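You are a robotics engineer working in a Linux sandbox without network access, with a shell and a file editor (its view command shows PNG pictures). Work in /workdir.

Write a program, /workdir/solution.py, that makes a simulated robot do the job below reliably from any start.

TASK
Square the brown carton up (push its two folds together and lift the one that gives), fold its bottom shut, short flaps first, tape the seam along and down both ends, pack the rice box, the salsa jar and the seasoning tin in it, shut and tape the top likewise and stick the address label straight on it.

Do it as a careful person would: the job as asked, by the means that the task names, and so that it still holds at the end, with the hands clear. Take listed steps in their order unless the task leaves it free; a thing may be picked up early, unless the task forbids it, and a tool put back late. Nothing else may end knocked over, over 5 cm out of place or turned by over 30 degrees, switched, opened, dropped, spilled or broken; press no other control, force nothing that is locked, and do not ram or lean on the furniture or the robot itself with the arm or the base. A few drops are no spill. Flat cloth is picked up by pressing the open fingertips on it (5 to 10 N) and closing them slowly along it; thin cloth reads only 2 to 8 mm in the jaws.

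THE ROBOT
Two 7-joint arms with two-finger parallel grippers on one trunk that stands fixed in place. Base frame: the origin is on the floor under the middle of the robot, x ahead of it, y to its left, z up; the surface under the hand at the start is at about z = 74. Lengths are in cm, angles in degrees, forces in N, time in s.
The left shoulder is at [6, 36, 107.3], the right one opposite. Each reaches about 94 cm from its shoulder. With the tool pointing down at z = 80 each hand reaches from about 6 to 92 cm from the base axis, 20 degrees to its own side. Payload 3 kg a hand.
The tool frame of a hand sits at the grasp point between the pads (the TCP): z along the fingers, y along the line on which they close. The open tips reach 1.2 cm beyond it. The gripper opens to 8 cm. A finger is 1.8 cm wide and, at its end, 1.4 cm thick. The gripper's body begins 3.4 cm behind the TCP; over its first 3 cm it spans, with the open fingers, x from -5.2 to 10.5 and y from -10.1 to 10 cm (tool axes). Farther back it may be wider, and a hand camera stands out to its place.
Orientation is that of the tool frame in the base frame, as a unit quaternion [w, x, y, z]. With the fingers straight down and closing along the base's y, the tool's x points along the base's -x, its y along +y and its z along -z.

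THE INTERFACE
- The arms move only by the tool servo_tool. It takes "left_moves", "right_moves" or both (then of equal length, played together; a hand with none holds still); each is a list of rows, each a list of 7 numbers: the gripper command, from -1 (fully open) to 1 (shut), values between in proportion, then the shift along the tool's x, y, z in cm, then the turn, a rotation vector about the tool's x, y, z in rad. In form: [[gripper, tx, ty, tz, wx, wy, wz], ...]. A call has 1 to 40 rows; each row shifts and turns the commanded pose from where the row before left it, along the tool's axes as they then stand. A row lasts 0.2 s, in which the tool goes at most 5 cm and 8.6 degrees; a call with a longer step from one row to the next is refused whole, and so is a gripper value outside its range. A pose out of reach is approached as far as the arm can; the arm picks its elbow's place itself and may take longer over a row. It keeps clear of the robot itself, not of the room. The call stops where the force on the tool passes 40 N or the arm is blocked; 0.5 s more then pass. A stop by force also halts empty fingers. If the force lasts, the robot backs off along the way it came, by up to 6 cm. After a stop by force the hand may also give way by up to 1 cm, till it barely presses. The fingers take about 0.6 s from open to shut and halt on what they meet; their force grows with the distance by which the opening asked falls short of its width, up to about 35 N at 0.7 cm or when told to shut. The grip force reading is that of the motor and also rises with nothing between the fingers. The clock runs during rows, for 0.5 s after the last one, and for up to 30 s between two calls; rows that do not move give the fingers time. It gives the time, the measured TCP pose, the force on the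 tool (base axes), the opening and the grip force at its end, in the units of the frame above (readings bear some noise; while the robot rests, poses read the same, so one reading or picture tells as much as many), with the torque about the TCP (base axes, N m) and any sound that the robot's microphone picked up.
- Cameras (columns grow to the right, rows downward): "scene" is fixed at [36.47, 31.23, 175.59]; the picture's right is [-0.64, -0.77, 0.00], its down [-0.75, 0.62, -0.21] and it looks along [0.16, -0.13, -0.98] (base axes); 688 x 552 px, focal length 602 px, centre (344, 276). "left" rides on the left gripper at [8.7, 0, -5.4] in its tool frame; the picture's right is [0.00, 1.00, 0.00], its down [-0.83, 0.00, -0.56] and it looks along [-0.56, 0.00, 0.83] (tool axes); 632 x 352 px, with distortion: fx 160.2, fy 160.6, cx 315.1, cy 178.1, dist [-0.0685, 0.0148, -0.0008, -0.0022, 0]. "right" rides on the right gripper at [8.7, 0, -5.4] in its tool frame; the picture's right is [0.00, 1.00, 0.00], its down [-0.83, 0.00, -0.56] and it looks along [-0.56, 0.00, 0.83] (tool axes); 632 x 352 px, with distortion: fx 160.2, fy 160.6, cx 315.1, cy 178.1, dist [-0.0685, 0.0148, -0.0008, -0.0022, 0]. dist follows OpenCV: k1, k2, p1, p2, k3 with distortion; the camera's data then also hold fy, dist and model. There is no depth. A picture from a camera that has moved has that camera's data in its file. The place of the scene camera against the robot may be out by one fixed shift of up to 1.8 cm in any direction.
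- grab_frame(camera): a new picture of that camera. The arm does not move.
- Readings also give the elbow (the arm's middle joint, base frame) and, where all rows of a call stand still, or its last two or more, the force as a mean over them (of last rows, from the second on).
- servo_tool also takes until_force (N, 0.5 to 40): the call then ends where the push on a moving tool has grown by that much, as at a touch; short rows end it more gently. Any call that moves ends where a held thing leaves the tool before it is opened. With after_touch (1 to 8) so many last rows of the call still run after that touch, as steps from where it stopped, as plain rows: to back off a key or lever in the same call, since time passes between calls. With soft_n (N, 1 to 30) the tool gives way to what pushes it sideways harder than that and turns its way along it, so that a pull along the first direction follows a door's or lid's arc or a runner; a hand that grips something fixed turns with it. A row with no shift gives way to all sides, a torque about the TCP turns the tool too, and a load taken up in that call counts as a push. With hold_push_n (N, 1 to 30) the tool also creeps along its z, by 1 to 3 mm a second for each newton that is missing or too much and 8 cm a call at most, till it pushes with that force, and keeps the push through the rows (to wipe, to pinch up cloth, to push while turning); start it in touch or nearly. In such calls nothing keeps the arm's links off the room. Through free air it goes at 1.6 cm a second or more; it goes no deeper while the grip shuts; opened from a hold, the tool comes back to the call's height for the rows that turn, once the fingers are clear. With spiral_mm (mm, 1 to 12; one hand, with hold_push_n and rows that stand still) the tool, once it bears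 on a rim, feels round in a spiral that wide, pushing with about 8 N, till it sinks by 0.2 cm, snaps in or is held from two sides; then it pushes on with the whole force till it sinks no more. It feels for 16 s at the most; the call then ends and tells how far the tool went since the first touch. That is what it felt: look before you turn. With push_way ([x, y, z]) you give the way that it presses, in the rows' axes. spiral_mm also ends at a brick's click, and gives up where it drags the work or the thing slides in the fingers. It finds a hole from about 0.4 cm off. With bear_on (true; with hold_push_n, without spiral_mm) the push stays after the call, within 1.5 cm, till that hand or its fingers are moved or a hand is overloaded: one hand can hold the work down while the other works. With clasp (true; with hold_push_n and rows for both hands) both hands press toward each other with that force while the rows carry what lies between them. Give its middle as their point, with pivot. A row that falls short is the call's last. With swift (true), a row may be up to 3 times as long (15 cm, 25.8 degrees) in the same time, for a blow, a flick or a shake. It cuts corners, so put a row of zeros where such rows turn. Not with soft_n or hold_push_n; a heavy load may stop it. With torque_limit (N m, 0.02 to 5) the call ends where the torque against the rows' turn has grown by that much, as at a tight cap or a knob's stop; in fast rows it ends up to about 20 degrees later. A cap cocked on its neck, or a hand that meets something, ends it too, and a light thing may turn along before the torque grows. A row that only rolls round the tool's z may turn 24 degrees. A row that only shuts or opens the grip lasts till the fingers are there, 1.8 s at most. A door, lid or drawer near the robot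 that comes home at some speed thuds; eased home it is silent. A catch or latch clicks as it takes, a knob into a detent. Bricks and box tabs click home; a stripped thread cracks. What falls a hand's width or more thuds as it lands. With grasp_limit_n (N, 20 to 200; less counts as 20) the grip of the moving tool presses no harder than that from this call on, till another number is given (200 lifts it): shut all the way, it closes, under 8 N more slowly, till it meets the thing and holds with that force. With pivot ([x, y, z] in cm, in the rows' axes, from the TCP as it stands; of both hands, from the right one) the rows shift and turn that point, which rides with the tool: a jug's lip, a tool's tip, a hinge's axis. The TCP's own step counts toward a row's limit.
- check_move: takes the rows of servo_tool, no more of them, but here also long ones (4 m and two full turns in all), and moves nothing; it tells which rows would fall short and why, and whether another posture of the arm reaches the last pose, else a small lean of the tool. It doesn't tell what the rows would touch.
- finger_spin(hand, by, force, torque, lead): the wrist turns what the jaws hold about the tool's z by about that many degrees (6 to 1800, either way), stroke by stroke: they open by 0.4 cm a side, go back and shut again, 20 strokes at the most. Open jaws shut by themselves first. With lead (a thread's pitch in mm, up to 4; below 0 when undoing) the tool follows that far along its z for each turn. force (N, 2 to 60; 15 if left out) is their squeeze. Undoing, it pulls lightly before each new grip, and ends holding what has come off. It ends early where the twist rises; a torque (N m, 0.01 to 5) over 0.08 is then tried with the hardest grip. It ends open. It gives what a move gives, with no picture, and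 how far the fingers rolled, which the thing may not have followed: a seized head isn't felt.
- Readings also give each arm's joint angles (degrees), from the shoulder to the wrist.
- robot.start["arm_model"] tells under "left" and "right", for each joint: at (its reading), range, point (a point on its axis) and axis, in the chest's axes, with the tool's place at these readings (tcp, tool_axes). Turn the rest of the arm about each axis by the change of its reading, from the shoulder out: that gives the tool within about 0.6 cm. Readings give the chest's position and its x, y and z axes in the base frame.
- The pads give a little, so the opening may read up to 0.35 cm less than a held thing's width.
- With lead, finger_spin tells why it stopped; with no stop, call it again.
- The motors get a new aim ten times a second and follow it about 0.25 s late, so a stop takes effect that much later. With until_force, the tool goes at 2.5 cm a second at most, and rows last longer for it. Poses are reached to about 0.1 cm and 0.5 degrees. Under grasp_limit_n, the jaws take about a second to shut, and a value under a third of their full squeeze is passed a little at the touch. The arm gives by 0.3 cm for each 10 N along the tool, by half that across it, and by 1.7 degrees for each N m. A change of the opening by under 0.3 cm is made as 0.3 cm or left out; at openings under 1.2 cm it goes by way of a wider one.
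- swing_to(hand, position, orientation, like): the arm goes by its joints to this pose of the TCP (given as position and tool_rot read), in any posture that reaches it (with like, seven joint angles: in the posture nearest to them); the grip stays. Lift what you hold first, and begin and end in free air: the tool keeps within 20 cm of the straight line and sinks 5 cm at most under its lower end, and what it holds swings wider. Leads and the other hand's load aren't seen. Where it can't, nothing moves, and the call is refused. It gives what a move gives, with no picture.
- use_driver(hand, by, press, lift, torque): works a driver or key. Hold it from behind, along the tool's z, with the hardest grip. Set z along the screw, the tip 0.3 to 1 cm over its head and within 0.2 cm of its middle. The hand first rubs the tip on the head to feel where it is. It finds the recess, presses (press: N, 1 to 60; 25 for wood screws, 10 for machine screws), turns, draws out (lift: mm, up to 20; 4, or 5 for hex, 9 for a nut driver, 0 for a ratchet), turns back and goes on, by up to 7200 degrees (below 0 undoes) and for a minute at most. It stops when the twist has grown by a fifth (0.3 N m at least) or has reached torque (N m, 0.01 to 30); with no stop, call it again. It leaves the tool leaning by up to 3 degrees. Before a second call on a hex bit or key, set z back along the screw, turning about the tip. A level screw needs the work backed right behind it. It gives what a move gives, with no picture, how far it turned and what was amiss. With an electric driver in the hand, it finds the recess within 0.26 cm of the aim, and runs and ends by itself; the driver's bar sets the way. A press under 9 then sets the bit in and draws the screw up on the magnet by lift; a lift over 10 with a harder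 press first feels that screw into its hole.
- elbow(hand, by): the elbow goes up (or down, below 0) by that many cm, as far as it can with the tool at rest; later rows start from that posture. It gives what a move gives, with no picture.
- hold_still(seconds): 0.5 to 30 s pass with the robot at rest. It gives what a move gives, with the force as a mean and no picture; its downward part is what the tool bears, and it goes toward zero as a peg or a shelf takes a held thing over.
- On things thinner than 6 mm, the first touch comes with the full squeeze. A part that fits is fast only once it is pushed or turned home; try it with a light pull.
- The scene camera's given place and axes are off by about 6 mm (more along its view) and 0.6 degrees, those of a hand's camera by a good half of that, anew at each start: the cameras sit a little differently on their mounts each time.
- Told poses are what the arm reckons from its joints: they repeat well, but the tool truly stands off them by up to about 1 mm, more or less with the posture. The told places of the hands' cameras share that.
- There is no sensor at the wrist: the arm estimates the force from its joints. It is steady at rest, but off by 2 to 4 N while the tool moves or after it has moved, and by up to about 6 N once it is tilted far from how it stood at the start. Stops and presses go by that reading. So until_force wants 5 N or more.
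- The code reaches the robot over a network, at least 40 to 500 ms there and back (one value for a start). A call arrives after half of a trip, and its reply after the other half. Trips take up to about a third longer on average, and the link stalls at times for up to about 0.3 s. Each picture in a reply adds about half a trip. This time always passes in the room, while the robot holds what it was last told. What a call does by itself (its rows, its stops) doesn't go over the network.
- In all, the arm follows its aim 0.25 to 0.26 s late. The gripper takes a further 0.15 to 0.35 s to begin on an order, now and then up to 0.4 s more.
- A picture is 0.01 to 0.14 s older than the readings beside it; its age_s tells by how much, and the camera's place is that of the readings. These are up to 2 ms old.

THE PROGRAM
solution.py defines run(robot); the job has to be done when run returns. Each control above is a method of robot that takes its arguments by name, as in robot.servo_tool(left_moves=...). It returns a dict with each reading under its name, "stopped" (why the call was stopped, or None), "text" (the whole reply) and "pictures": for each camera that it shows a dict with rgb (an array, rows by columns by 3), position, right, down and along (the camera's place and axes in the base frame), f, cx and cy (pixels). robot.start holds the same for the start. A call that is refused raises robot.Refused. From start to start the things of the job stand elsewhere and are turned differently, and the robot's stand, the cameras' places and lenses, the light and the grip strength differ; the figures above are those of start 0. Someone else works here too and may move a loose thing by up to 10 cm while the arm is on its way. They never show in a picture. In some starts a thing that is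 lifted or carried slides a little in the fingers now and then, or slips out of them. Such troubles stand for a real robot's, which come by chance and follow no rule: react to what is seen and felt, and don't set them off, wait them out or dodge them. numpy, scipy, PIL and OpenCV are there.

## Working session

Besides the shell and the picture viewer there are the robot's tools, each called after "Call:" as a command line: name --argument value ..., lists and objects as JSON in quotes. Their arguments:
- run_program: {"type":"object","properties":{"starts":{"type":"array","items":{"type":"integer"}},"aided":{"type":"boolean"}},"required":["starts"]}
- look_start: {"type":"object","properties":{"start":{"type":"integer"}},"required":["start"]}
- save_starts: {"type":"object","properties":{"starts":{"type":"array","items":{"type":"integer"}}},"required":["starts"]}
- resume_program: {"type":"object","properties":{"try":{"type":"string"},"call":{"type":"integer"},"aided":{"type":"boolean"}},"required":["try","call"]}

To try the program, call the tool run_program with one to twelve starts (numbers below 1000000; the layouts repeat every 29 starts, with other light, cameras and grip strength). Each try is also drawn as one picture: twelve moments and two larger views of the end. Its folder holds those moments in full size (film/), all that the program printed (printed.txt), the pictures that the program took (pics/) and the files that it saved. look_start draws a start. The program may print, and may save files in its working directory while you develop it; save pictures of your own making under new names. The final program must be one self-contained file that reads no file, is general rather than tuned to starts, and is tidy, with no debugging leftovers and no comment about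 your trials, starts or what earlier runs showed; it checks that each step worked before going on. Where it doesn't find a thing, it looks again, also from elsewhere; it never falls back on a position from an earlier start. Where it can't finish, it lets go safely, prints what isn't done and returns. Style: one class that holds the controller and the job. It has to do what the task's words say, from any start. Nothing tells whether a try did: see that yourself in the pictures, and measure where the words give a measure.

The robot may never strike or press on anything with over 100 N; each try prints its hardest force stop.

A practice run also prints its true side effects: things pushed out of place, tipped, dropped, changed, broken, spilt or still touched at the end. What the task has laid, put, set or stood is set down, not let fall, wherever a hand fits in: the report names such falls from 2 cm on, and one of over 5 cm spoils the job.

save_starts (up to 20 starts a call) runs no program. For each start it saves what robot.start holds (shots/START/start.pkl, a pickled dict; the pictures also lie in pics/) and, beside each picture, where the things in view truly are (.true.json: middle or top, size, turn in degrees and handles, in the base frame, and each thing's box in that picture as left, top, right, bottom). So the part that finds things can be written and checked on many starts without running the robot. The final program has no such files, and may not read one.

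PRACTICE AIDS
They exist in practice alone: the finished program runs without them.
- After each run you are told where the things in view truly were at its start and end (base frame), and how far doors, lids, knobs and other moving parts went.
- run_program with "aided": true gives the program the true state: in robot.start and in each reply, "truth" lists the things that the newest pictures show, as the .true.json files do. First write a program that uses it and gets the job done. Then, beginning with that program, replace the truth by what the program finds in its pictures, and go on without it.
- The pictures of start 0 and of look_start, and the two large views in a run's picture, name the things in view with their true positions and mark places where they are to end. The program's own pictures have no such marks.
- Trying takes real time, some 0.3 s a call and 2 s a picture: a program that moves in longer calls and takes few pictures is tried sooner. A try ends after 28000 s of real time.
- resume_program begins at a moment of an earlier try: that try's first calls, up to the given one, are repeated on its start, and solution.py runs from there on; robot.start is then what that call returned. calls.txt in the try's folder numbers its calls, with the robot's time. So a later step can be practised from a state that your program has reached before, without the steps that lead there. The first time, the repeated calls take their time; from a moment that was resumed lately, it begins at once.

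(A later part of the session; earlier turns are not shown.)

```bash
cd /workdir; cat src/c_motion.py
```

```text
class Packer:
    """The controller of the two arms, and the job."""

    def __init__(self, robot):
        self.robot = robot
        self.reading = robot.start
        self.sounds = []
        self.arms = {hand: self.arm_model(hand) for hand in HANDS}
        self.aim = {hand: self.pose(hand) for hand in HANDS}
        self.opening = {hand: OPEN for hand in HANDS}
        self.load = {hand: () for hand in HANDS}
        self.mounts = {hand: mount_error(robot.start["pictures"][hand], self.pose(hand)) for hand in HANDS}
        self.state = "flat"
        self.places = {}

    # Readings

    def note(self, reply):
        if "left_position" in reply:
            self.reading = reply
        self.sounds += [line for line in reply.get("text", "").splitlines() if line.startswith("heard")]
        return reply

    def pose(self, hand):
        pose = shift(*self.reading[hand + "_position"])
        pose[:3, :3] = Rotation.from_quat(np.roll(self.reading[hand + "_tool_rot"], -1)).as_matrix()
        return pose

    def force(self, hand):
        return np.array(self.reading[hand + "_force"])

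    def width(self, hand):
        return self.reading[hand + "_grip_width"]

    def joints(self, hand):
        return np.array(self.reading[hand + "_joint angles"], float)

    # Kinematics, for many postures at once

    def arm_model(self, hand):
        start = self.robot.start
        model = start["arm_model"][hand]
        chest = shift(*start["chest position"])
        chest[:3, :3] = np.array(start["chest axes"]).T
        tool = shift(*model["tcp"])
        tool[:3, :3] = Rotation.from_matrix(np.array(model["tool_axes"]).T).as_matrix()
        axes = np.array(model["axis"]) @ chest[:3, :3].T
        axes /= np.linalg.norm(axes, axis=1, keepdims=True)
        return {"zero": np.array(model["at"]), "range": np.array(model["range"]).T, "axes": axes,
                "points": apply(chest, model["point"]), "tool": chest @ tool,
                "cross": np.cross(np.eye(3), axes[:, None])}

    def forward(self, hand, postures):
        """The tool's poses, and a point on each joint's axis and that axis."""
        arm = self.arms[hand]
        angles = (postures - arm["zero"])[:, :, None, None]
        steps = np.eye(3) + sin(angles) * arm["cross"] + (1 - cos(angles)) * (arm["cross"] @ arm["cross"])
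        link = np.tile(np.eye(4), (len(postures), 1, 1))
        points, axes = np.empty((2, len(postures), 7, 3))
        for i in range(7):
            points[:, i] = link[:, :3, :3] @ arm["points"][i] + link[:, :3, 3]
            axes[:, i] = link[:, :3, :3] @ arm["axes"][i]
            link[:, :3, :3] = link[:, :3, :3] @ steps[:, i]
            link[:, :3, 3] = points[:, i] - link[:, :3, :3] @ arm["points"][i]
        return link @ arm["tool"], points, axes

    def inverse(self, hand, postures, goal, rounds=4):
        """Move the postures to a pose by the least turn of the joints, as the robot does."""
        for left in range(rounds, -1, -1):
            tool, points, axes = self.forward(hand, postures)
            spin = Rotation.from_matrix(goal[:3, :3] @ tool[:, :3, :3].transpose(0, 2, 1)).as_rotvec()
            error = np.c_[(goal[:3, 3] - tool[:, :3, 3]) / 100, spin]
            miss = np.linalg.norm(error, axis=1)
            if not left or miss.max() < 1e-3:
                return postures, miss
            jacobian = np.concatenate([np.cross(axes, tool[:, None, :3, 3] - points) / 100, axes], 2)
            square = jacobian.transpose(0, 2, 1) @ jacobian + 1e-4 * np.eye(6)
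            change = (jacobian @ np.linalg.solve(square, error[..., None]))[..., 0]
            change *= np.minimum(1, 0.4 / (np.abs(change).max(1, keepdims=True) + 1e-9))
            postures = np.clip(postures + np.degrees(change), *self.arms[hand]["range"])

    def arm_balls(self, hand, postures):
        """Balls that fill an arm from the shoulder to the wrist; the forearm bulges to one side."""
        tool, points, axes = self.forward(hand, postures.reshape(-1, 7))
        shoulder, elbow, wrist = points[:, 1], points[:, 3], points[:, 4]
        upper, fore, bulge = (-SIDE[hand] * axes[:, i] for i in (2, 4, 5))
        balls = [(shoulder + upper * length, 7.5) for length in (-10, 0, 12, 24)]
        balls += [(elbow + axes[:, 3] * out, 6.3) for out in (-5, 5)]
        balls += [(wrist - fore * back + bulge * out, radius) for back, out, radius in (
            (27, 0, 6.2), (19, 3, 5.8), (13, 8, 3.8), (7, 9, 3.8), (0, 7, 5.2), (0, 0, 5.2))]
        balls += [(tool[:, :3, 3] - tool[:, :3, 2] * back, 4.7) for back in (17, 24)]
        balls = np.stack([np.c_[centre, np.full(len(centre), radius)] for centre, radius in balls], 1)
        return balls.reshape(postures.shape[:-1] + balls.shape[1:])

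    def robot_balls(self, hand):
        return np.r_[self.arm_balls(hand, self.joints(hand)), hand_balls(self.pose(hand), self.width(hand))]

    # Planning

    def obstacles(self, *without):
        return [part for name, place in self.places.items() if name not in without
                for part in blocks_of(self.state if name == "carton" else name, place)]

    def seeds(self, hand, pose):
        """A spread of postures that reach a pose."""
        postures = np.random.default_rng(0).uniform((-100, -60, -100, 40, -130, -20, -170),
                                                    (100, 70, 100, 160, 130, 160, 100), (90, 7))
        postures, miss = self.inverse(hand, postures, pose, 25)
        postures = postures[miss < 3e-3]
        return postures[np.unique(np.round(postures / 20), axis=0, return_index=True)[1]]

    def rate(self, hand, postures, way, blocks):
        """Follow a filled way from each posture; give the costs and the joints along it."""
        track, worst = [], np.zeros(len(postures))
        for pose in way:
            postures, miss = self.inverse(hand, postures, pose)
            track.append(postures)
            worst = np.maximum(worst, miss)
        track = np.stack(track, 1)
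        low, high = self.arms[hand]["range"]
        margin = np.minimum(track - low, high - track)
        margin[..., 3] = np.minimum(track[..., 3] - 26, 180 - track[..., 3])
        balls = self.arm_balls(hand, track)[:, :, 4:]
        gap = np.minimum(clearance(balls, blocks), balls[..., 2] - balls[..., 3] - TABLE)
        cost = 3 * (np.clip(1 - margin / 22, 0, None) ** 2).sum(-1) + crowding(gap.min(-1), 3)
        cost += 0.5 * (np.clip(36 - SIDE[hand] * balls[:, :, :2, 1].mean(-1), 0, None) / 30) ** 2
        cost += 0.5 * (np.clip(130 - balls[:, :, :2, 2].mean(-1), 0, None) / 25) ** 2
        return cost.max(1) + np.where(worst > 5e-3, UNFIT + 100 * worst, 0), track

    def gate(self, hand, pose):
        """The pose above all things from which a hand comes to a pose, drawn in if that is too far out."""
        pose = at_height(pose, max(HIGH, pose[2, 3]))
        out = pose[:3, 3] - 27 * pose[:3, 2] - self.arms[hand]["points"][1]
        spare = np.sqrt(max(66 ** 2 - out[2] ** 2, 0)) / np.hypot(*out[:2])
        return shift(*out[:2] * min(spare - 1, 0)) @ pose

    def postures(self, hand, way, blocks, transit):
        """The best postures in which to begin a way: (cost, joints along the way, straight there)."""
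        seeds = self.seeds(hand, way[0])
        if not len(seeds):
            return []
        penalty = np.zeros(len(seeds))
        if transit:
            here, others = self.gate(hand, self.aim[hand]), self.obstacles()
            now = self.inverse(hand, self.joints(hand)[None], here, 8)[0]
            sweep = now + np.linspace(0, 1, 12)[:, None] * (seeds[:, None] - now)
            tools = self.forward(hand, sweep.reshape(-1, 7))[0].reshape(len(seeds), -1, 4, 4)
            balls = np.concatenate([hand_balls(tools, OPEN, self.load[hand]), self.arm_balls(hand, sweep)[:, :, 4:]], 2)
            penalty = 0.5 + np.abs(seeds - now).max(1) / 400 + crowding(clearance(balls, others).min((1, 2)), 4) / 4
            penalty += (stray(tools) / 2) ** 2
            lead = stretch({hand: [here, way[0]]}, 5, 12)[hand]
            cost, track = self.rate(hand, now, lead, others)
            cost += crowding(clearance(hand_balls(lead, OPEN, self.load[hand]), others).min(), 1)
            seeds, penalty = np.r_[track[:, -1], seeds], np.r_[np.maximum(cost - 2.5, 0), penalty]
        cost, track = self.rate(hand, seeds, way, blocks)
        cost += penalty
        return [(cost[i], track[i], transit and i == 0) for i in np.argsort(cost)[:8]]

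    def plan(self, ways, blocks, transit=True):
        """Choose the arms' postures for ways played together: [(cost, {hand: option})], best first."""
        ways = stretch({hand: [self.gate(hand, way[0]), *way] for hand, way in ways.items()}, 6, 14)
        options = {hand: self.postures(hand, way, blocks, transit) for hand, way in ways.items()}
        balls = {hand: [self.arm_balls(hand, track)[:, 2:] for _, track, _ in options[hand]] for hand in ways}
        plans = []
        for choice in itertools.product(*(range(len(options[hand])) for hand in ways)):
            chosen = {hand: options[hand][i] for hand, i in zip(ways, choice)}
            bodies = [balls[hand][i] for hand, i in zip(ways, choice)]
            if len(bodies) == 1 and transit:
                bodies.append(self.robot_balls(OTHER[next(iter(ways))])[None])
            cost = sum(option[0] for option in chosen.values())
            if len(bodies) == 2:
                a, b = bodies[0][:, :, None], bodies[1][:, None]
                gap = (np.linalg.norm(a[..., :3] - b[..., :3], axis=-1) - a[..., 3] - b[..., 3]).min()
                cost += crowding(gap + 1, 7)
            plans.append((cost, chosen))
        return sorted(plans, key=lambda plan: plan[0]) or [(10 * UNFIT, {})]

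    # Motion

    def move(self, ways, step=4.0, angle=8.0, rest=0, jolts=0, **options):
        """Play ways from the commanded poses on, a step in 0.2 s, going on after so many stops by force."""
        ways = stretch({hand: [self.aim[hand], *way] for hand, way in ways.items()}, step, angle)
        rows = {}
        for hand, way in ways.items():
            steps = np.linalg.inv(way[:-1]) @ way[1:]
            steps = np.c_[steps[:, :3, 3], Rotation.from_matrix(steps[:, :3, :3]).as_rotvec()]
            steps = np.r_[steps, np.zeros((rest, 6))]
            rows[hand + "_moves"] = np.c_[np.full(len(steps), 1 - 2 * self.opening[hand] / OPEN), steps]
        for first in range(0, len(steps), 40):
            part = {name: moves[first:first + 40].tolist() for name, moves in rows.items()}
            stopped = self.note(self.robot.servo_tool(**part, **options))["stopped"]
            if stopped:
                break
        for hand, way in ways.items():
            off, give = np.linalg.inv(way[-1]) @ self.pose(hand), 1 + np.linalg.norm(self.force(hand)) / 12
            if not stopped and (np.linalg.norm(off[:3, 3]) > give or np.trace(off[:3, :3]) < 1 + 2 * cos(6)):
                stopped = f"the {hand} hand fell short"
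        for hand, way in ways.items():
            self.aim[hand] = self.pose(hand) if stopped else way[-1]
        row = re.search(r"row (\d+).*force", stopped or "")
        if row and jolts:
            left = {hand: way[min(first + int(row[1]), len(way) - 1):] for hand, way in ways.items()}
            return self.move(left, step / 2, angle, rest, jolts - 1)
        if stopped and "until_force" not in options:
            raise RuntimeError(stopped)
        return stopped

    def go(self, hand, *way, **options):
        return self.move({hand: way}, **options)

    def play(self, script, pose=shift(z=TABLE)):
        for step, pairs in script:
            here = [np.linalg.inv(pose) @ self.aim[hand] for hand in HANDS]
            ways = ways_of([(step, [here, *pairs])], pose)
            self.move({hand: way[1:] for hand, way in ways.items()}, step, 7, rest=2, jolts=1)

    def feel(self, hand, direction, force):
        """Go on in small steps until the hand pushes with a force."""
        free = self.force(hand)
        for _ in range(14):
            self.go(hand, shift(*0.2 * direction) @ self.aim[hand], rest=1)
            if (free - self.force(hand)) @ direction > force:
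                return
        raise RuntimeError(f"the {hand} hand feels nothing")

    def grip(self, opening, *hands):
        self.opening.update({hand: min(opening, OPEN) for hand in hands})
        self.move({hand: [self.aim[hand]] for hand in hands}, rest=4)

    def rise(self, *hands):
        low = {hand: [self.gate(hand, self.aim[hand])] for hand in hands if self.aim[hand][2, 3] < HIGH - 0.5}
        if low:
            self.move(low)

    def enter(self, ways, blocks):
        """Bring the hands high above the beginnings of their ways, in postures that suit the ways."""
        self.rise(*ways)
        refusal = "it is out of reach"
        gates = {hand: self.gate(hand, way[0]) for hand, way in ways.items()}
        for cost, chosen in self.plan(ways, blocks)[:12]:
            if cost >= UNFIT:
                break
            try:
                for hand, (_, track, straight) in chosen.items():
                    if not straight:
                        self.swing(hand, gates[hand], track[0])
                self.move({hand: [gates[hand]] for hand in ways})
                return
            except self.robot.Refused as error:
                refusal = str(error)
        raise RuntimeError(refusal)

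    def swing(self, hand, pose, posture, halvings=2):
        """Go to a pose by the joints, in parts if the tool would stray too far from the straight line."""
        sweep = np.linspace(self.joints(hand), posture, 13)
        tools = self.forward(hand, sweep)[0]
        if halvings and stray(tools) > 0.7:
            tools[6, :3, 3] = tools[[0, -1], :3, 3].mean(0)
            middle = self.inverse(hand, sweep[6:7], tools[6], 10)[0]
            self.swing(hand, self.forward(hand, middle)[0][0], middle[0], halvings - 1)
            return self.swing(hand, pose, posture, halvings - 1)
        reply = self.note(self.robot.swing_to(
            hand=hand, position=pose[:3, 3].tolist(), like=posture.tolist(),
            orientation=np.roll(Rotation.from_matrix(pose[:3, :3]).as_quat(), 1).tolist()))
        self.aim[hand] = self.pose(hand) if reply["stopped"] else pose
        if reply["stopped"]:
            raise RuntimeError(reply["stopped"])
```

```bash
cd /workdir; cat src/d_job.py
```

```text
    # Seeing

    def snap(self, hand):
        picture = self.note(self.robot.grab_frame(camera=hand))["pictures"][hand]
        view = make_view(picture, self.pose(hand)[:3, :3] @ self.mounts[hand])
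        return prepare_view(view, np.concatenate([self.robot_balls(each) for each in HANDS]))

    def look(self, centre, height=HIGH):
        """The views of both hands, from left and right above a point."""
        above = frame((*centre[:2], np.degrees(np.arctan2(centre[1], centre[0])) / 2), height)
        self.opening = {hand: OPEN for hand in HANDS}
        poses = {hand: above @ shift(-2.5, 20 * SIDE[hand]) @ turn(Y, 10) @ pointing(-Z, -X) for hand in HANDS}
        self.enter({hand: [self.gate(hand, pose)] for hand, pose in poses.items()}, self.obstacles())
        return [self.snap(hand) for hand in HANDS]

    def track(self, views, name, model=None):
        """Bring a thing's place up to date, and tell how well the views show it."""
        model, old = model or name, self.places[name]
        place, merit = fit(views, model, [old])
        if merit < WELL_SEEN:
            found = search(views, model, old, 22, self.obstacles(name))
            if found[1] > max(merit + 0.1, (SEEN + WELL_SEEN) / 2):
                place, merit = found
        if merit > SEEN:
            period = 360 if name in ("gun", "label", "leaflet") else 180
            self.places[name] = np.array([*place[:2], old[2] + wrap(place[2] - old[2], period)])
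        return merit

    def survey(self):
        """Find all the things, looking from further places until each is seen well."""
        views, merits = [], {}
        for offset in ((0, 0), (0, 0), (-5, 22), (-5, -22), (10, 0)):
            centre = self.places.get("carton", (55, 5))[:2] + np.array(offset)
            views = views[-2:] + self.look(centre * min(1, 68 / np.linalg.norm(centre)))
            for name in ("carton", *THINGS) if "carton" in self.places else ("carton",):
                if merits.get(name, 0) < WELL_SEEN:
                    place, merit = search(views, "flat" if name == "carton" else name, centre, 62, self.obstacles(name))
                    if merit > merits.get(name, SEEN):
                        self.places[name], merits[name] = place, merit
            if len(merits) > len(THINGS) and min(merits.values()) > (SEEN + WELL_SEEN) / 2:
                break
        missing = [name for name in ("carton", *THINGS) if name not in merits and name != "leaflet"]
        if missing:
            raise RuntimeError("not found: " + ", ".join(missing))
        views = self.look(self.places["carton"] * min(1, 68 / np.linalg.norm(self.places["carton"][:2])))
        self.track(views, "carton", "flat")
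        self.places["carton"][2] += flat_turn(views, self.places["carton"])
        self.places["carton"][2] = wrap(self.places["carton"][2])
        points = [apply(frame(place), points) for name, place in self.places.items()
                  for _, points in MODELS["flat" if name == "carton" else name]]
        self.table = ConvexHull(np.concatenate(points)[:, :2]).equations

    def inspect(self, *states):
        """Look at the carton, and take the one of these states that it shows best."""
        views = self.look(self.places["carton"], max(HIGH, TABLE + 18 + max(bounds(each)[1][2] for each in states)))
        self.state = max(states, key=lambda state: fit(views, state, [self.places["carton"]])[1])
        if self.track(views, "carton", self.state) < SEEN:
            raise RuntimeError("the carton is not as it should be")
        for name in THINGS[1:]:
            if name in self.places:
                self.track(views, name)

    # Choosing where to work

    def spots(self):
        """Places for the carton that are surely on the table, which lies under all the things."""
        return [np.array([x, y, yaw], float) for x in range(40, 73, 2) for y in range(-40, 31, 2)
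                if self.support((x, y)) > 4 for yaw in range(-42, 37, 6)]

    def support(self, place):
        return -(self.table @ (*place[:2], 1)).max()

    def costs(self, penalty, place, tasks):
        """Rate a place step by step for tasks, each a script in the carton's frame and what it must avoid."""
        pose = frame(place)
        shoulders = {hand: apply(np.linalg.inv(pose), self.arms[hand]["points"][1:2]) for hand in HANDS}
        reach = np.concatenate([np.linalg.norm(wrists[hand] - shoulders[hand], axis=1)
                                for _, wrists, _, _ in tasks for hand in HANDS])
        yield penalty + (max(reach.max() - 74, 0) / 3) ** 2 + (max(27 - reach.min(), 0) / 2) ** 2
        yield sum(crowding(clearance(placed(pose, balls), blocks).min(), 1.5) for _, _, balls, blocks in tasks)
        for script, _, _, blocks in tasks:
            yield self.plan(ways_of(script, pose), blocks, False)[0][0] / 2

    def task(self, script, without=(), loads={}):
        ways = stretch(ways_of(script, np.eye(4)), 2, 10)
        wrists = {hand: way[:, :3, 3] - 27 * way[:, :3, 2] for hand, way in ways.items()}
        balls = np.concatenate([hand_balls(way, OPEN, loads.get(hand, ())).reshape(-1, 4) for hand, way in ways.items()])
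        balls = balls[np.unique(np.round(balls), axis=0, return_index=True)[1]]
        return script, wrists, balls, self.obstacles("carton", *without)

    def carrying_costs(self, script, start, state, give=0):
        """Rate a script that clasps the carton at a place and carries it; it may push things by `give`."""
        blocks = self.obstacles("carton")
        ways = stretch(ways_of(script), 3, 12)
        yield crowding(min(clearance(hand_balls(way), blocks).min() for way in ways.values()), 1)
        carried = np.array(ways_of(script[2:-2])["left"])
        room = placed(carried @ np.linalg.inv(carried[0]) @ frame(start), lattice(*bounds(state)))
        yield crowding(clearance(room, blocks).min() + give, 1.5 + give)
        yield self.plan(ways_of(script), blocks, False)[0][0] / 2

    def travel(self, place):
        change = place - self.places["carton"]
        return (np.linalg.norm(change[:2]) / 25 + abs(change[2]) / 100 + (max(9 - self.support(place), 0) / 2.5) ** 2
                + ((place[2] - 0.4 * (place[1] - 10)) / 14) ** 2)

    def choose(self, options):
        choice = cheapest(options)
        if choice is None:
            raise RuntimeError("there is no room for it within reach")
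        return choice

    # The carton

    def perform(self, scripts, opening=OPEN):
        """Play that one of some scripts which suits the carton's place best."""
        pose, blocks = frame(self.places["carton"]), self.obstacles("carton")
        script = min(scripts, key=lambda each: self.plan(ways_of(each, pose), blocks)[0][0])
        self.opening = {hand: opening for hand in HANDS}
        self.enter(ways_of(script, pose), blocks)
        self.play(script, pose)

    def carry(self, script, end):
        """Play a script that clasps the carton, if both hands then feel it between them."""
        self.opening = {hand: OPEN for hand in HANDS}
        self.enter(ways_of(script), self.obstacles("carton"))
        self.play(script[:2])
        free = self.force("left") - self.force("right")
        self.play(script[2:3])
        apart = (self.aim["left"] - self.aim["right"])[:3, 3]
        if (self.force("left") - self.force("right") - free) @ apart < 4 * np.linalg.norm(apart):
            self.play(script[1::-1])
            raise RuntimeError("the hands do not feel the carton")
        self.play(script[3:])
        self.places["carton"] = np.array(end)

    def square(self):
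        start = self.places["carton"]
        tasks = {lean: [self.task(squaring(lean)), self.task(turning(np.zeros(3), np.zeros(3), 1))] for lean in (0, 12)}

        def slide_costs(end, hand, lift):
            yield from self.carrying_costs(sliding(start, end, hand, lift), start, "flat", 1.5)

        options = [((start, lean, None), self.costs(lean / 12, start, tasks[lean])) for lean in tasks]
        options += [((end, 0, slide), itertools.chain(self.costs(3 + self.travel(end) + slide[1] / 2, end, tasks[0]),
                                                      slide_costs(end, *slide)))
                    for end in self.spots() for slide in (("left", 0), ("right", 0))]
        end, lean, slide = self.choose(options)
        if slide:
            self.carry(sliding(start, end, *slide), end)
            self.inspect("flat")
        self.perform([squaring(lean)], 4)

    def roll(self, quarter, tasks):
        """Roll the carton by a quarter turn, to a place that suits one of some lists of tasks."""
        start = self.places["carton"]

        def roll_costs(end):
            yield from self.carrying_costs(turning(start, end, quarter), start, self.state)

        end = self.choose((end, itertools.chain(self.costs(self.travel(end), end, each), roll_costs(end)))
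                          for end in self.spots() for each in tasks)
        self.carry(turning(start, end, quarter), end)

    def upturn(self):
        tape = self.task(sum(taping(UPTURNED), []), ["gun"], {"right": GUN_BALLS})
        onward = self.task(turning(np.zeros(3), np.zeros(3), 2))
        self.roll(1, [[tape, self.task(script), onward] for script in either_way(folding_bottom())])

    def turn_over(self):
        quarter = 2 if self.state == "bottom taped" else 3
        tape = self.task(sum(taping(UPRIGHT), []), ["gun", *GOODS], {"right": GUN_BALLS})
        last = self.task(turning(np.zeros(3), np.zeros(3), 3))
        self.roll(quarter, [[tape, self.task(fold, GOODS), self.task(spread), last]
                            for fold, spread in zip(either_way(folding_top()), either_way(spreading()))])

    # The gun and the goods

    def pick(self, name, hands, onward):
        """Take a thing up with the hand and the grasp that suit it and the way onward best."""
        for _ in range(6):
            pose, blocks = frame(self.places[name]), self.obstacles(name)

            def grasp_costs(hand, cost, grasp, width):
                way = stretch({hand: [shift(z=6) @ pose @ grasp, pose @ grasp]}, 1, 10)[hand]
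                yield np.linalg.norm(pose[:3, 3] - self.arms[hand]["points"][1]) / 15
                yield cost + crowding(clearance(hand_balls(way, min(width + 2.4, OPEN)), blocks).min() + 0.5, 1.5)
                yield self.plan({hand: way[[0, -1]]}, blocks, False)[0][0]
                yield self.plan({hand: onward(grasp, width)}, self.obstacles(name, "carton"), False)[0][0] if onward else 0

            hand, grasp, width = self.choose(((hand, grasp, width), grasp_costs(hand, cost, grasp, width))
                                             for hand in hands for cost, grasp, width in grasps(name))
            self.park(OTHER[hand])
            self.opening[hand] = min(width + 2.4, OPEN)
            self.enter({hand: [shift(z=8) @ pose @ grasp, pose @ grasp]}, blocks)
            if self.close_in(hand, name, grasp):
                self.grip(0, hand)
                self.go(hand, shift(z=2) @ self.aim[hand], step=1, rest=1)
                if abs(self.width(hand) - width) < 0.6:
                    return hand, grasp, width
                self.go(hand, shift(z=-2) @ self.aim[hand], step=1)
                self.grip(width + 2.4, hand)
            self.go(hand, at_height(self.aim[hand], TABLE + 24))
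            self.track([self.snap(hand)], name)
        raise RuntimeError(f"the {name} could not be grasped")

    def close_in(self, hand, name, grasp):
        """Lower the open hand round a thing, looking again on the way. False if it is no longer there."""
        top = bounds(name)[1][2] - grasp[2, 3] + TIP
        for height in (top + 6, top + 1):
            before = self.places[name]
            self.go(hand, shift(z=height) @ frame(before) @ grasp, step=3, rest=1)
            if self.track([self.snap(hand)], name) < SEEN or np.linalg.norm((self.places[name] - before)[:2]) > 1.5:
                return False
        self.places[name] = before
        return not self.go(hand, frame(before) @ grasp, step=0.5, until_force=8)

    def park(self, hand):
        self.enter({hand: [shift(36, 42 * SIDE[hand], HIGH + 3) @ pointing(-Z, -X)]}, self.obstacles())

    def set_down(self, hand, pose, opening):
        """Lower what a hand holds until it stands, let go and lift the hand off."""
        self.go(hand, shift(z=2.5) @ pose, step=2.5, rest=2)
        if self.go(hand, shift(z=-0.4) @ pose, step=0.3, until_force=7):
            self.go(hand, shift(z=0.15) @ self.aim[hand])
        self.grip(opening, hand)
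        self.load[hand] = ()
        self.go(hand, self.aim[hand] @ shift(z=-3), step=1)
        self.go(hand, shift(z=12) @ self.aim[hand])

    def tape(self):
        hinge = UPTURNED if self.state == "bottom folded" else UPRIGHT
        parts, pose = taping(hinge), frame(self.places["carton"])
        self.pick("gun", ["right"], None)
        home = shift(z=-2) @ self.aim["right"]
        self.load["right"] = GUN_BALLS
        place = self.places.pop("gun")
        self.go("right", shift(z=12) @ home)
        self.opening["left"] = OPEN
        self.enter(ways_of(sum(parts, []), pose), self.obstacles("carton"))
        self.play(parts[0], pose)
        for part, direction, force in zip(parts[1:], (-X, -Z, X), (3.5, 6, 4.5)):
            self.feel("right", pose[:3, :3] @ direction, force)
            pose = shift(*(self.aim["right"] - pose @ part[0][1][0][1])[:3, 3]) @ pose
            self.play(part, pose)
        self.enter({"right": [shift(z=12) @ home, home]}, self.obstacles())
        self.go("right", shift(z=12) @ home)
        self.set_down("right", home, 4.6)
        self.places["gun"] = place

    def pack(self, name):
        def onward(grasp, width):
            end = frame(self.places["carton"]) @ stowing(name, grasp, width)
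            return [shift(z=20) @ end, end]

        hand, grasp, width = self.pick(name, HANDS, onward)
        self.load[hand] = placed(np.linalg.inv(grasp), lattice(*bounds(name)))
        del self.places[name]
        self.go(hand, shift(z=8) @ self.aim[hand])
        above, end = onward(grasp, width)
        self.enter({hand: [above, end]}, self.obstacles("carton"))
        self.go(hand, above)
        if abs(self.width(hand) - width) > 0.6:
            raise RuntimeError(f"the {name} slipped")
        self.set_down(hand, end, width + 1.2)
        self.inspect("spread")

    # The job

    def advance(self, state, step):
        """Do a step that brings the carton into a new state, and check by sight that it has."""
        before = self.state
        for _ in range(3):
            step()
            self.inspect(state, before)
            if self.state == state:
                return
        raise RuntimeError(f"the carton is still {before}")

    def steps(self):
        return [("find the things", self.survey),
                ("square the carton up", lambda: self.advance("tall", self.square)),
                ("stand it on its top", lambda: self.advance("tube", self.upturn)),
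                ("fold its bottom", lambda: self.advance("bottom folded", lambda: self.perform(either_way(folding_bottom())))),
                ("tape its bottom", lambda: self.advance("bottom taped", self.tape)),
                ("turn it on its side", lambda: self.advance("on its side", self.turn_over)),
                ("turn it upright", lambda: self.advance("open", self.turn_over)),
                ("spread its top flaps", lambda: self.advance("spread", lambda: self.perform(either_way(spreading())))),
                *((f"pack the {name}", lambda name=name: self.pack(name)) for name in GOODS),
                ("fold its top", lambda: self.advance("top folded", lambda: self.perform(either_way(folding_top())))),
                ("tape its top", lambda: self.advance("top taped", self.tape))]

    def work(self):
        for _, step in self.steps():
            step()


def run(robot):
    Packer(robot).work()
```

```bash
cd /workdir; cat src/b_sight.py; cat dev/x_dev.py; cat dev/last.py dev/vw.py dev/lg dev/py
```

```text
def project(view, points):
    """The pixels at which a view shows points."""
    local = apply(np.linalg.inv(view["eye"]), np.reshape(points, (-1, 3)))
    x, y = np.clip(local[:, :2] / np.maximum(local[:, 2:], 1e-3), -2.6, 2.6).T
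    k1, k2, p1, p2, k3 = view["dist"]
    r2 = x * x + y * y
    gain = 1 + r2 * (k1 + r2 * (k2 + r2 * k3))
    u = view["cx"] + view["f"] * (x * gain + 2 * p1 * x * y + p2 * (r2 + 2 * x * x))
    v = view["cy"] + view["fy"] * (y * gain + 2 * p2 * x * y + p1 * (r2 + 2 * y * y))
    return np.stack([u, v], -1).reshape(np.shape(points)[:-1] + (2,)).astype(np.float32)


def sample(image, pixels):
    return cv2.remap(image, pixels, None, cv2.INTER_LINEAR)


def rays(view, pixels):
    lens = np.array([[view["f"], 0, view["cx"]], [0, view["fy"], view["cy"]], [0, 0, 1]])
    flat = cv2.undistortPoints(np.float64(pixels).reshape(-1, 1, 2), lens, np.float64(view["dist"]))[:, 0]
    out = np.c_[flat, np.ones(len(flat))] @ view["eye"][:3, :3].T
    return (out / np.linalg.norm(out, axis=1, keepdims=True)).reshape(np.shape(pixels)[:-1] + (3,))


def level(view, points, z):
    """Where the lines of sight to points cross the height z."""
    eye = view["eye"][:3, 3]
    return eye[:2] + (points[:, :2] - eye[:2]) * (z - eye[2]) / np.minimum(points[:, 2:] - eye[2], -1e-3)


def make_view(picture, correction=(0, 0, 0)):
    eye = shift(*np.add(picture["position"], correction))
    eye[:3, :3] = np.column_stack([picture["right"], picture["down"], picture["along"]])
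    return dict(picture, eye=eye, rgb=np.float32(picture["rgb"]))


def mount_error(picture, tool):
    """How far a hand's camera sits from its told place, by where the open fingers' dark pads end."""
    view = make_view(picture)
    light = np.log(cv2.GaussianBlur(view["rgb"].mean(2), (0, 0), 0.8) + 20)
    corners = np.array(PAD_EDGE)
    shares = np.linspace(0.1, 0.9, 9)[:, None, None]
    edge = (corners[:-1] + shares * np.diff(corners, axis=0)).reshape(-1, 3)
    edge = np.r_[edge, edge * (1, -1, 1)]
    outward = np.float32(np.sign(edge[:, 1:2]) * (1.6, 0))
    best = np.zeros(3)
    for step in (0.1, 0.02):
        errors = best + step * np.array(list(itertools.product(range(-11, 12), repeat=3)))
        pixels = project(view, apply(tool, edge - errors[:, None]))
        contrast = sample(light, pixels + outward) - sample(light, pixels - outward)
        best = errors[np.argmax(np.tanh(contrast / 0.7).sum(1))]
    return best


def prepare_view(view, balls):
    """Mark what the robot hides, and scale the colours so that the table's grey becomes 1."""
    height, width = view["rgb"].shape[:2]
    sight = rays(view, np.dstack(np.meshgrid(np.arange(1.5, width, 4), np.arange(1.5, height, 4))))
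    towards = balls[:, :3] - view["eye"][:3, 3]
    spare = (towards ** 2).sum(1) - (balls[:, 3] + 0.4) ** 2
    hidden = (sight @ towards[spare > 4].T > np.sqrt(spare[spare > 4])).any(-1) | (sight[..., 2] > -0.3)
    view["seen"] = cv2.resize(np.float32(~hidden), (width, height))
    colours = cv2.resize(view["rgb"], hidden.shape[::-1], interpolation=cv2.INTER_AREA)
    greys = colours[~hidden & (sight[..., 2] < -0.6)]
    greys = greys[(greys.min(1) > 0.78 * greys.max(1)) & (greys.mean(1) > 55)]
    if len(greys) > 50:
        view["rgb"] = view["rgb"] / np.float32(np.median(greys, 0))
    return view


def evidence(rgb, colours):
    """How well each pixel has one of the named colours, from -1 to 1."""
    hue, saturation, brightness = cv2.split(cv2.cvtColor(rgb, cv2.COLOR_RGB2HSV))
    best = np.full_like(hue, -1)
    for colour in colours.split():
        hues, saturations, values = COLOURS[colour]
        value = brightness
        if colour == "silver":      # it differs from the table next to it only by a little more red
            value = (rgb[..., 0] / np.median(np.r_[rgb[..., 0][(saturation < 0.2) & (value > 0.7)], 1])) ** 2
        margins = [(saturation - saturations[0]) / 0.1, (saturations[1] - saturation) / 0.1,
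                   (value - values[0]) / 0.2, (values[1] - value) / 0.15]
        if hues:
            margins.append((np.ptp(hues) / 2 - np.abs(wrap(hue - np.mean(hues)))) / 4)
        best = np.maximum(best, np.min(margins, 0))
    return np.float32(np.minimum(best, 1))


def outlines(view, model, place, z):
    pose = frame(place)
    return [level(view, apply(pose, points), z) for _, points in model]


def matcher(views, model, places, reach, scale):
    """A function that tells how well a model matches the views, within a reach of these places.

    Each view is laid out flat at the model's top, with `scale` pixels to the cm. The model is painted
    on it part by part, with a rim round it that should have none of its colours.
    """
    z = TABLE + max(points[:, 2].max() for _, points in model)
    colours, sheets = list(dict(model)), []
    for view in views:
        cover = np.concatenate([np.concatenate(outlines(view, model, place, z)) for place in places])
        low, high = cover.min(0) - reach, cover.max(0) + reach
        xs, ys = np.meshgrid(*(np.arange(a, min(b, a + 120), 1 / scale) for a, b in zip(low, high)))
        pixels = project(view, np.dstack([xs, ys, np.full_like(xs, z)]))
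        rgb, seen = sample(view["rgb"], pixels), sample(view["seen"], pixels)
        maps = [evidence(rgb, colour) * seen for colour in colours]
        weight = 1 / np.sum((view["eye"][:3, 3] - (*places[0][:2], z)) ** 2)
        sheets.append((view, low, weight, seen, [-np.max(maps, 0), *maps]))

    def match(place):
        """For the rim and for each colour: the evidence in it, the area that is seen, and its whole area."""
        totals = np.zeros((len(colours) + 1, 3))
        for view, low, weight, seen, maps in sheets:
            canvas = np.zeros(seen.shape, np.uint8)
            hulls = [cv2.convexHull(np.int32(np.round((outline - low) * scale * 16)))
                     for outline in outlines(view, model, place, z)]
            cv2.polylines(canvas, hulls, True, 1, int(2 * RIM * scale), shift=4)
            for (colour, _), hull in zip(model, hulls):
                cv2.fillConvexPoly(canvas, hull, colours.index(colour) + 2, shift=4)
            for index, values in enumerate(maps):
                mask = cv2.compare(canvas, index + 1, cv2.CMP_EQ)
                area = weight * cv2.countNonZero(mask)
                totals[index] += area * cv2.mean(values, mask)[0], area * cv2.mean(seen, mask)[0], area
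        return totals

    return match


def climb(score, place, steps, rounds):
    """Go uphill from a place, with steps that are halved so many times."""
    place, steps, best = np.array(place, float), np.array(steps, float), score(place)
    for _ in range(rounds):
        for _ in range(8):
            start = best
            for move in np.r_[np.diag(steps), -np.diag(steps)]:
                value = score(place + move) if move.any() else best
                if value > best:
                    place, best = place + move, value
            if best == start:
                break
        steps /= 2
    return place


def fit(views, name, starts, fine=True):
    """Fit a thing's model to the views from some places: the best place, and its merit up to 1."""
    model = MODELS[name]
    size = np.ptp(np.concatenate([points for _, points in model])[:, :2], axis=0).max()
    lever = 0 if name == "jar" else 115 / size
    stages = [(4 + size / 6, 2 + 16 / size, 0.6 + size / 30, 3), (2.5, 4 + 60 / size, 0.3, 4)]
    for reach, scale, step, rounds in stages[:1 + fine]:
        match = matcher(views, model, starts, reach, scale)

        def score(place):
            totals = match(place).sum(0)
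            return totals[0] / (totals[2] + 1e-9)

        ends = [climb(score, start, (step, step, step * lever), rounds) for start in sorted(starts, key=score)[-2:]]
        starts = [max(ends, key=score)]
    x, y, yaw = starts[0]
    totals = match(starts[0])
    rim, body = totals[0], totals[1:].sum(0)
    parts = totals[1:, 0] / (totals[1:, 1] + 0.03 * body[2] + 1e-9)
    merit = (rim[0] / (rim[1] + 1e-9) + body[0] / (body[1] + 1e-9) + parts.min()) / 3
    return np.array([x, y, wrap(yaw)]), merit * min(1, 2.5 * body[1] / (body[2] + 1e-9))


def search(views, name, centre, radius, blocks):
    """Fit a thing from patches within a radius and outside the blocks: the best place and its merit."""
    xs, ys = np.meshgrid(*(np.arange(c - radius, c + radius, 0.4) for c in centre[:2]))
    found = []
    for colours, points in MODELS[name]:
        colour = colours.split()[0]
        middle, expected = points.mean(0), cv2.contourArea(cv2.convexHull(np.float32(points[:, :2])))
        patches, tried = [], []
        for view in views if colour != "silver" else ():
            pixels = project(view, np.dstack([xs, ys, np.full_like(xs, TABLE + middle[2])]))
            mask = evidence(sample(view["rgb"], pixels), colour) * sample(view["seen"], pixels) > 0
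            mask = cv2.morphologyEx(np.uint8(mask), cv2.MORPH_CLOSE, np.ones((3, 3), np.uint8))
            _, _, stats, centres = cv2.connectedComponentsWithStats(mask)
            patches += zip(np.abs(np.log(0.16 * stats[1:, 4] / expected)), (xs[0, 0], ys[0, 0]) + 0.4 * centres[1:])
        for misfit, spot in sorted(patches, key=lambda patch: patch[0]):
            free = 25 < np.linalg.norm(spot) < 115 and clearance(np.array([*spot, TABLE + 0.5, 0]), blocks) > 0
            if free and misfit < 2 and len(tried) < 10 and all(np.linalg.norm(spot - other) > 2 for other in tried):
                tried.append(spot)
                found.append(fit(views, name, [(*spot - apply(turn(Z, yaw), [middle])[0, :2], yaw)
                                               for yaw in YAWS.get(name, range(0, 360, 20))], False))
    if not found:
        return None, -1
    return fit(views, name, [max(found, key=lambda item: item[1])[0]])


def flat_turn(views, place):
    """0 if the flat carton shows the slots between its flaps left of its middle, else 180."""
    xs, ys = np.meshgrid(np.r_[-12:-6:0.3, 6:12:0.3], np.arange(2, 5, 0.1))
    depths = []
    for yaw in (0, 180):
        points = apply(frame(place) @ turn(Z, yaw), np.dstack([xs, ys, np.full_like(xs, 0.9)]))
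        lines = [sample(view["rgb"], project(view, points)).mean((1, 2)) for view in views]
        depths.append(sum(1 - line.min() / np.median(line) for line in lines))
    return 0 if depths[0] > depths[1] else 180
import pickle,time,os,glob,traceback
np.set_printoptions(precision=1, suppress=True, linewidth=170)
NAMES={'rice':'rice box','jar':'salsa jar','tin':'seasoning tin','gun':'red tape gun','label':'address label','leaflet':'leaflet'}
class Count:
    def __init__(s,r): s.r=r; s.n=0; s.start=r.start; s.Refused=r.Refused
    def __getattr__(s,k):
        f=getattr(s.r,k)
        def g(**kw): s.n+=1; return f(**kw)
        return g
class Dev(Packer):
    T={}; LENIENT=True; QUIET=False; nv=0; LOUD=False
    def log(s,*a): print(f"[{s.robot.n} t{s.reading['time']:.0f}]",*a,file=s.out); s.out.flush()
    def note(s,r):
        for t in r.get('truth') or []: s.T[t['name']]=t
        n=len(s.sounds); r=super().note(r)
        if s.sounds[n:] or r.get('stopped'): s.log('   >>',s.sounds[n:],(r.get('stopped') or '')[:90])
        return r
    def carton_truth(s):
        T=s.T
        if 'brown carton' not in T: return ''
        o=' '.join(f"{n.split()[2][:2]}{n.split()[3][0].upper()}{t['now']:.0f}" for n,t in sorted(T.items()) if 'now' in t and 'carton' in n and abs(t['now'])>0.5)
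        t=T['brown carton']; return f"{t['centre']} yaw {t['yaw']} tilt {t.get('tilt')} {o}"
    def snap(s,h):
        v=super().snap(h); s.nv+=1
        pickle.dump(dict(view=dict(v,rgb=np.float16(v['rgb']),seen=np.float16(v['seen'])),T=dict(s.T),places=dict(s.places),state=s.state,hand=h,pose=s.pose(h)),open(f'v{s.robot.n:03d}.pkl','wb'))
        return v
    def track(s,views,name,model=None):
        old=s.places[name].copy(); m=super().track(views,name,model); p=s.places[name]; t=s.T.get(NAMES.get(name))
        if name=='carton': s.log('  see',model,p,f'{m:.2f}','moved',p-old,s.carton_truth())
        elif len(views)==1 or np.linalg.norm((p-old)[:2])>0.8: s.log('  see',name,p,f'{m:.2f}','moved',p-old,'err',t and (p[:2]-t['centre'][:2]).round(2).tolist(),t and round(wrap(p[2]-t['yaw'],90),1))
        return m
    def look(s,*a): s.last_views=super().look(*a); return s.last_views
    def inspect(s,*states):
        super().inspect(*states[:1] if s.LENIENT else states)
        s.log('  merits',*[f"{m}={fit(s.last_views,m,[s.places['carton']])[1]:.2f}" for m in states]); s.last_views=None
    def choose(s,options):
        t=time.process_time(); c=super().choose(options)
        s.log('  chose',[x if not isinstance(x,np.ndarray) or x.ndim==1 else x[:3,[0,3]].T.ravel() for x in c] if isinstance(c,tuple) else c,f'{time.process_time()-t:.0f}s'); return c
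    def move(s,ways,*a,**k):
        moved=[h for h in ways if len(ways)==1 or not np.allclose(ways[h][-1],s.aim[h],atol=.01)]
        try: return super().move(ways,*a,**k)
        finally:
            if (k.get('rest') or k.get('until_force')) and not s.QUIET: s.log('     mv',*[f"{h[0]} {s.pose(h)[:3,3]} F{s.force(h)} w{s.width(h)}" for h in ways if h in moved])
    def feel(s,h,d,f):
        a=s.aim[h]; s.QUIET=True; f0=s.force(h)
        try: super().feel(h,d,f)
        finally: s.QUIET=False; s.log('     felt',(s.aim[h]-a)[:3,3],s.force(h)-f0)
    def tape(s):
        super().tape(); s.state='top taped' if s.state[0]=='t' else 'bottom taped'; ends(s)
    def swing(s,h,*a):
        try: super().swing(h,*a)
        except s.robot.Refused as e: s.log('     refused',h,s.joints(h).round(0),a[1].round(0),len(a),str(e)[:40]); raise
        len(a)==2 and s.log('     swing',h,s.joints(h).round(0),'off',np.abs(s.joints(h)-a[1]).max().round(0))
def start(robot,resume=None):
    robot=Count(robot); first=0
    if resume:
        folder,first=resume; folder=glob.glob(f'/workdir/runs/{folder}*')[0]
        d=pickle.load(open(f'{folder}/state{first}.pkl','rb')); s=Dev.__new__(Dev); s.__dict__.update(d); s.robot=robot; robot.n=d['calls']; s.out=open('log.txt','w'); s.note(robot.start)
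    else:
        s=Dev(robot); s.out=open('log.txt','w'); s.note(robot.start)
    return s,first
def save(s,i):
    d={k:v for k,v in s.__dict__.items() if k not in('robot','out','last_views')}; d['calls']=s.robot.n; pickle.dump(d,open(f'state{i}.pkl','wb'))
def drive(robot,resume=None,last=99):
    s,first=start(robot,resume); t0=time.time()
    for i,(name,step) in enumerate(s.steps()):
        if i<first: continue
        save(s,i)
        if i>last: break
        s.log('STEP',i,name)
        try: step()
        except Exception as e:
            s.log(traceback.format_exc()[-700:]); save(s,99); status(s,'',s.out); print('FAILED',i,name,repr(e)[:200]); break
        if i==0: s.log(s.places)
    else: save(s,i+1); print('all done')
    s.log('END real',round(time.time()-t0)); return s
def attach(robot,folder,step,calls):
    s,_=start(robot,(folder,step)); s.robot.n=calls; s.out=sys.stdout
    s.aim={h:s.pose(h) for h in HANDS}; s.opening={h:round(s.width(h)*2)/2 for h in HANDS}; return s
def status(s,tag='',file=None):
    o=[]
    for h in HANDS:
        off=np.linalg.inv(s.aim[h])@s.pose(h)
        o.append(f"{h[0]} d{s.pose(h)[:3,3]-s.aim[h][:3,3]} r{np.degrees(Rotation.from_matrix(off[:3,:3]).as_rotvec())} F{s.force(h)} q{s.joints(h).round(0)}")
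    a,b=s.robot_balls('left')[4:,None],s.robot_balls('right')[None,4:]
    g=np.linalg.norm(a[...,:3]-b[...,:3],axis=-1)-a[...,3]-b[...,3]
    print(tag,re.sub(' +',' ',' | '.join(o)).replace('. ',' '),f'gap {g.min():.1f}',np.unravel_index(g.argmin(),g.shape)[0]+4,np.unravel_index(g.argmin(),g.shape)[1]+4,file=file)
import sys,re

def ends(s):
    P=frame(s.places['carton']); h=bounds(s.state)[1][2]; s.park('right'); s.opening['left']=OPEN
    for T in(shift(-15,0,h+8)@pointing(-Z,-X),shift(22,-3,h+10)@pointing(-Z,Y)):
        try: s.enter({'left':[P@T]},s.obstacles('carton')); s.go('left',P@T); s.snap('left')
        except RuntimeError as e: s.log('no end view',e)
from vw import *
run,k=sys.argv[1],int(sys.argv[2])
ns=sorted(int(f[-7:-4]) for f in glob.glob(f'runs/{run}/v*.pkl'))[-k:] if len(sys.argv)<4 else [int(a) for a in sys.argv[2:]]
grid([cv2.resize(raw(load(run,n)['view'],150)[0:310,130:500],None,fx=1.2,fy=1.2) for n in ns],3)
import sys,glob,pickle; sys.path.insert(0,'/workdir/dev')
from see import *
def load(run,n):
    d=pickle.load(open(f'/workdir/runs/{run}/v{n:03d}.pkl','rb')); v=d['view']; v['rgb']=np.float32(v['rgb']); v['seen']=np.float32(v['seen']); return d
def pair(run,n): return [load(run,k)['view'] for k in (n-1,n)]
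def raw(v,gain=120): return np.uint8(np.clip(v['rgb'][:,:,::-1]*gain,0,255))
#!/bin/sh
# lg run_startN fromStep [toStep]
sed -n "/STEP $2 /,/STEP ${3:-99} /p" /workdir/runs/$1/log.txt | grep '^\[\|^ l d\|Error' | grep -v '\^\^\|~~' | sed 's/  */ /g; s/\[ /[/g; s/ \]/]/g; s/np.float64//g; s/array//g' | cut -c1-${W:-190}
#!/bin/sh
cd /workdir; OMP_NUM_THREADS=1 OPENBLAS_NUM_THREADS=1 PYTHONPATH=/workdir/dev:$PYTHONPATH exec timeout ${T:-550} python "$@"
```

```bash
cd /workdir; ls runs | tail -20; ls runs/053_start0 | head -80; dev/lg 053_start0 4 5
```

```text
045_start3
046_start0
046_start11
047_start0
047_start22
047_start28
048_start0
048_start22
048_start3
049_start0
049_start22
049_start3
050_start3
051_start0
051_start22
051_start3
052_start22
053_start0
053_start22
053_start3
calls.txt
film
film.png
log.txt
pics
printed.txt
solution.py
state0.pkl
state1.pkl
state10.pkl
state11.pkl
state2.pkl
state3.pkl
state4.pkl
state5.pkl
state6.pkl
state7.pkl
state8.pkl
state9.pkl
state99.pkl
v003.pkl
v004.pkl
v006.pkl
v007.pkl
v009.pkl
v010.pkl
v023.pkl
v024.pkl
v036.pkl
v037.pkl
v048.pkl
v049.pkl
v053.pkl
v055.pkl
v115.pkl
v119.pkl
v122.pkl
v123.pkl
v136.pkl
v137.pkl
v150.pkl
v151.pkl
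v161.pkl
v162.pkl
v166.pkl
v168.pkl
v184.pkl
v185.pkl
v189.pkl
v191.pkl
v212.pkl
v213.pkl
v217.pkl
v219.pkl
v235.pkl
v236.pkl
[49 t134] STEP 4 tape its bottom
[49 t134] chose ['right', ([-1. , 0. , 0. , -4. , -1.7, 2.6]), 2.2] 0s
[52 t141] mv r [46.6 -20.2 86.6] F[0.9 -0.5 0.4] w4.6
[53 t141] see gun [50.6 -17.9 10.1] 0.69 moved [0.3 -0.1 -0.1] err [0.21, 0.16] 0.1
[54 t142] mv r [46.9 -20.3 81.5] F[0.9 -1.5 1.1] w4.6
[55 t142] see gun [50.5 -17.9 10.1] 0.68 moved [-0.1 0. 0.] err [0.14, 0.16] 0.1
[56 t145] mv r [46.9 -20.3 76.4] F[-1.3 -1.4 1.2] w4.6
[57 t147] mv r [46.9 -20.4 76.5] F[-1.1 -1.5 1.2] w2.19
[58 t149] mv r [46.9 -20.3 78.5] F[-0.1 -0.7 -3.1] w2.19
[61 t156] swing left [-19. -84. 56. 163. 56. 53. -0.] off 1.0
[62 t162] swing right [-10. 44. 65. 87. 69. 39. 66.] off 1.0
[64 t165] mv l [37.7 17.8 100.6] F[-0.5 1.3 1.6] w8.0 r [64.7 20. 120.4] F[-1.3 -0.8 -3.3] w2.19
[65 t167] mv l [37.7 17.8 94.9] F[1.2 1.5 11.2] w7.96
[66 t168] mv l [37.7 17.8 93.8] F[-0.6 0.2 16.8] w7.88
[67 t171] mv r [63.5 19.9 105.4] F[0.4 -0.3 -3.3] w2.19
[74 t178] >> ['heard: rip'] 
[74 t178] felt [-1.4 -0.1 0.] [3.6 -1. -2.]
[75 t181] >> ['heard: rip'] 
[75 t181] mv r [62.3 19.8 109.9] F[3.7 -1.1 -4.5] w2.19
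[76 t184] mv r [60.1 19.6 112.4] F[0.2 -0.8 -2.3] w2.19
[82 t190] >> ['heard: rip'] 
[82 t190] felt [0. 0. -1.2] [0.8 0.6 8.1]
[83 t194] >> ['heard: rip, rip, rip'] 
[83 t194] mv r [46.8 18.5 111.5] F[2.4 -0.4 5.5] w2.19
[84 t197] mv l [41.8 36.2 102.2] F[0.2 -2.2 -0.5] w8.0
[85 t203] >> ['heard: rip, rip'] 
[85 t203] mv r [25.9 16.8 105.4] F[0.3 -1.3 3.4] w2.2
[86 t206] mv l [53.2 19.1 94.7] F[-1.4 -1.1 -0.6] w8.0
[87 t209] mv l [53.2 19.1 93.5] F[-5.6 -0.8 23.] w8.0
[88 t211] >> ['heard: rip'] 
[88 t211] mv r [21.5 16.4 105.4] F[0. -0.9 4.6] w2.2
[89 t214] mv r [19. 16.1 103.3] F[-0.3 0. -3.8] w2.19
[96 t221] >> ['heard: rip'] 
[96 t221] felt [1.4 0.1 0.] [-4.5 -1.8 0.9]
[97 t223] >> ['heard: rip'] 
[97 t223] mv r [20.2 16.3 97.6] F[-3.4 -1. -2.8] w2.2
[98 t226] >> ['heard: snap'] 
[98 t226] mv r [16.8 15.9 102.5] F[0.6 -0.4 -3.2] w2.19
[99 t228] mv l [52.4 29.1 107.2] F[0.5 -0.9 -1.6] w8.0 r [16.9 16. 113.6] F[-1.1 -1.2 -3.5] w2.19
[101 t235] swing right [-76. 60. 120. 129. -49. 91. 51.] off 2.0
[104 t240] mv r [46.9 -20.4 79.1] F[-0.8 -0.6 -3.6] w2.19
[105 t243] >> [] stopped in row 10 (right hand): the force on the tool changed by as much as was asked; the
[105 t243] mv r [47. -20.3 76.5] F[-0.5 -1.1 -3.5] w2.19
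[107 t246] mv r [47. -20.3 76.6] F[-1. -1.4 1.6] w4.6
[123 t269] see bottom taped [46.3 18.6 4.5] 0.89 moved [0. 0.2 -0.4] [46.0, 26.7, 87.1] yaw -175.0 tilt 90 baB90 baT-1 baW92 frB90 frT2 leB90 leW88 riB90 riW88
[123 t269] merits bottom taped=0.89 bottom folded=0.84
[123 t269] STEP 5 turn it on its side
```

```bash
cd /workdir; dev/py dev/last.py 053_start0 115 119 122 123; ls -la /tmp/m.png
```

```text
-rw-r--r-- 1 agent agent 977628 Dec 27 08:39 /tmp/m.png
```

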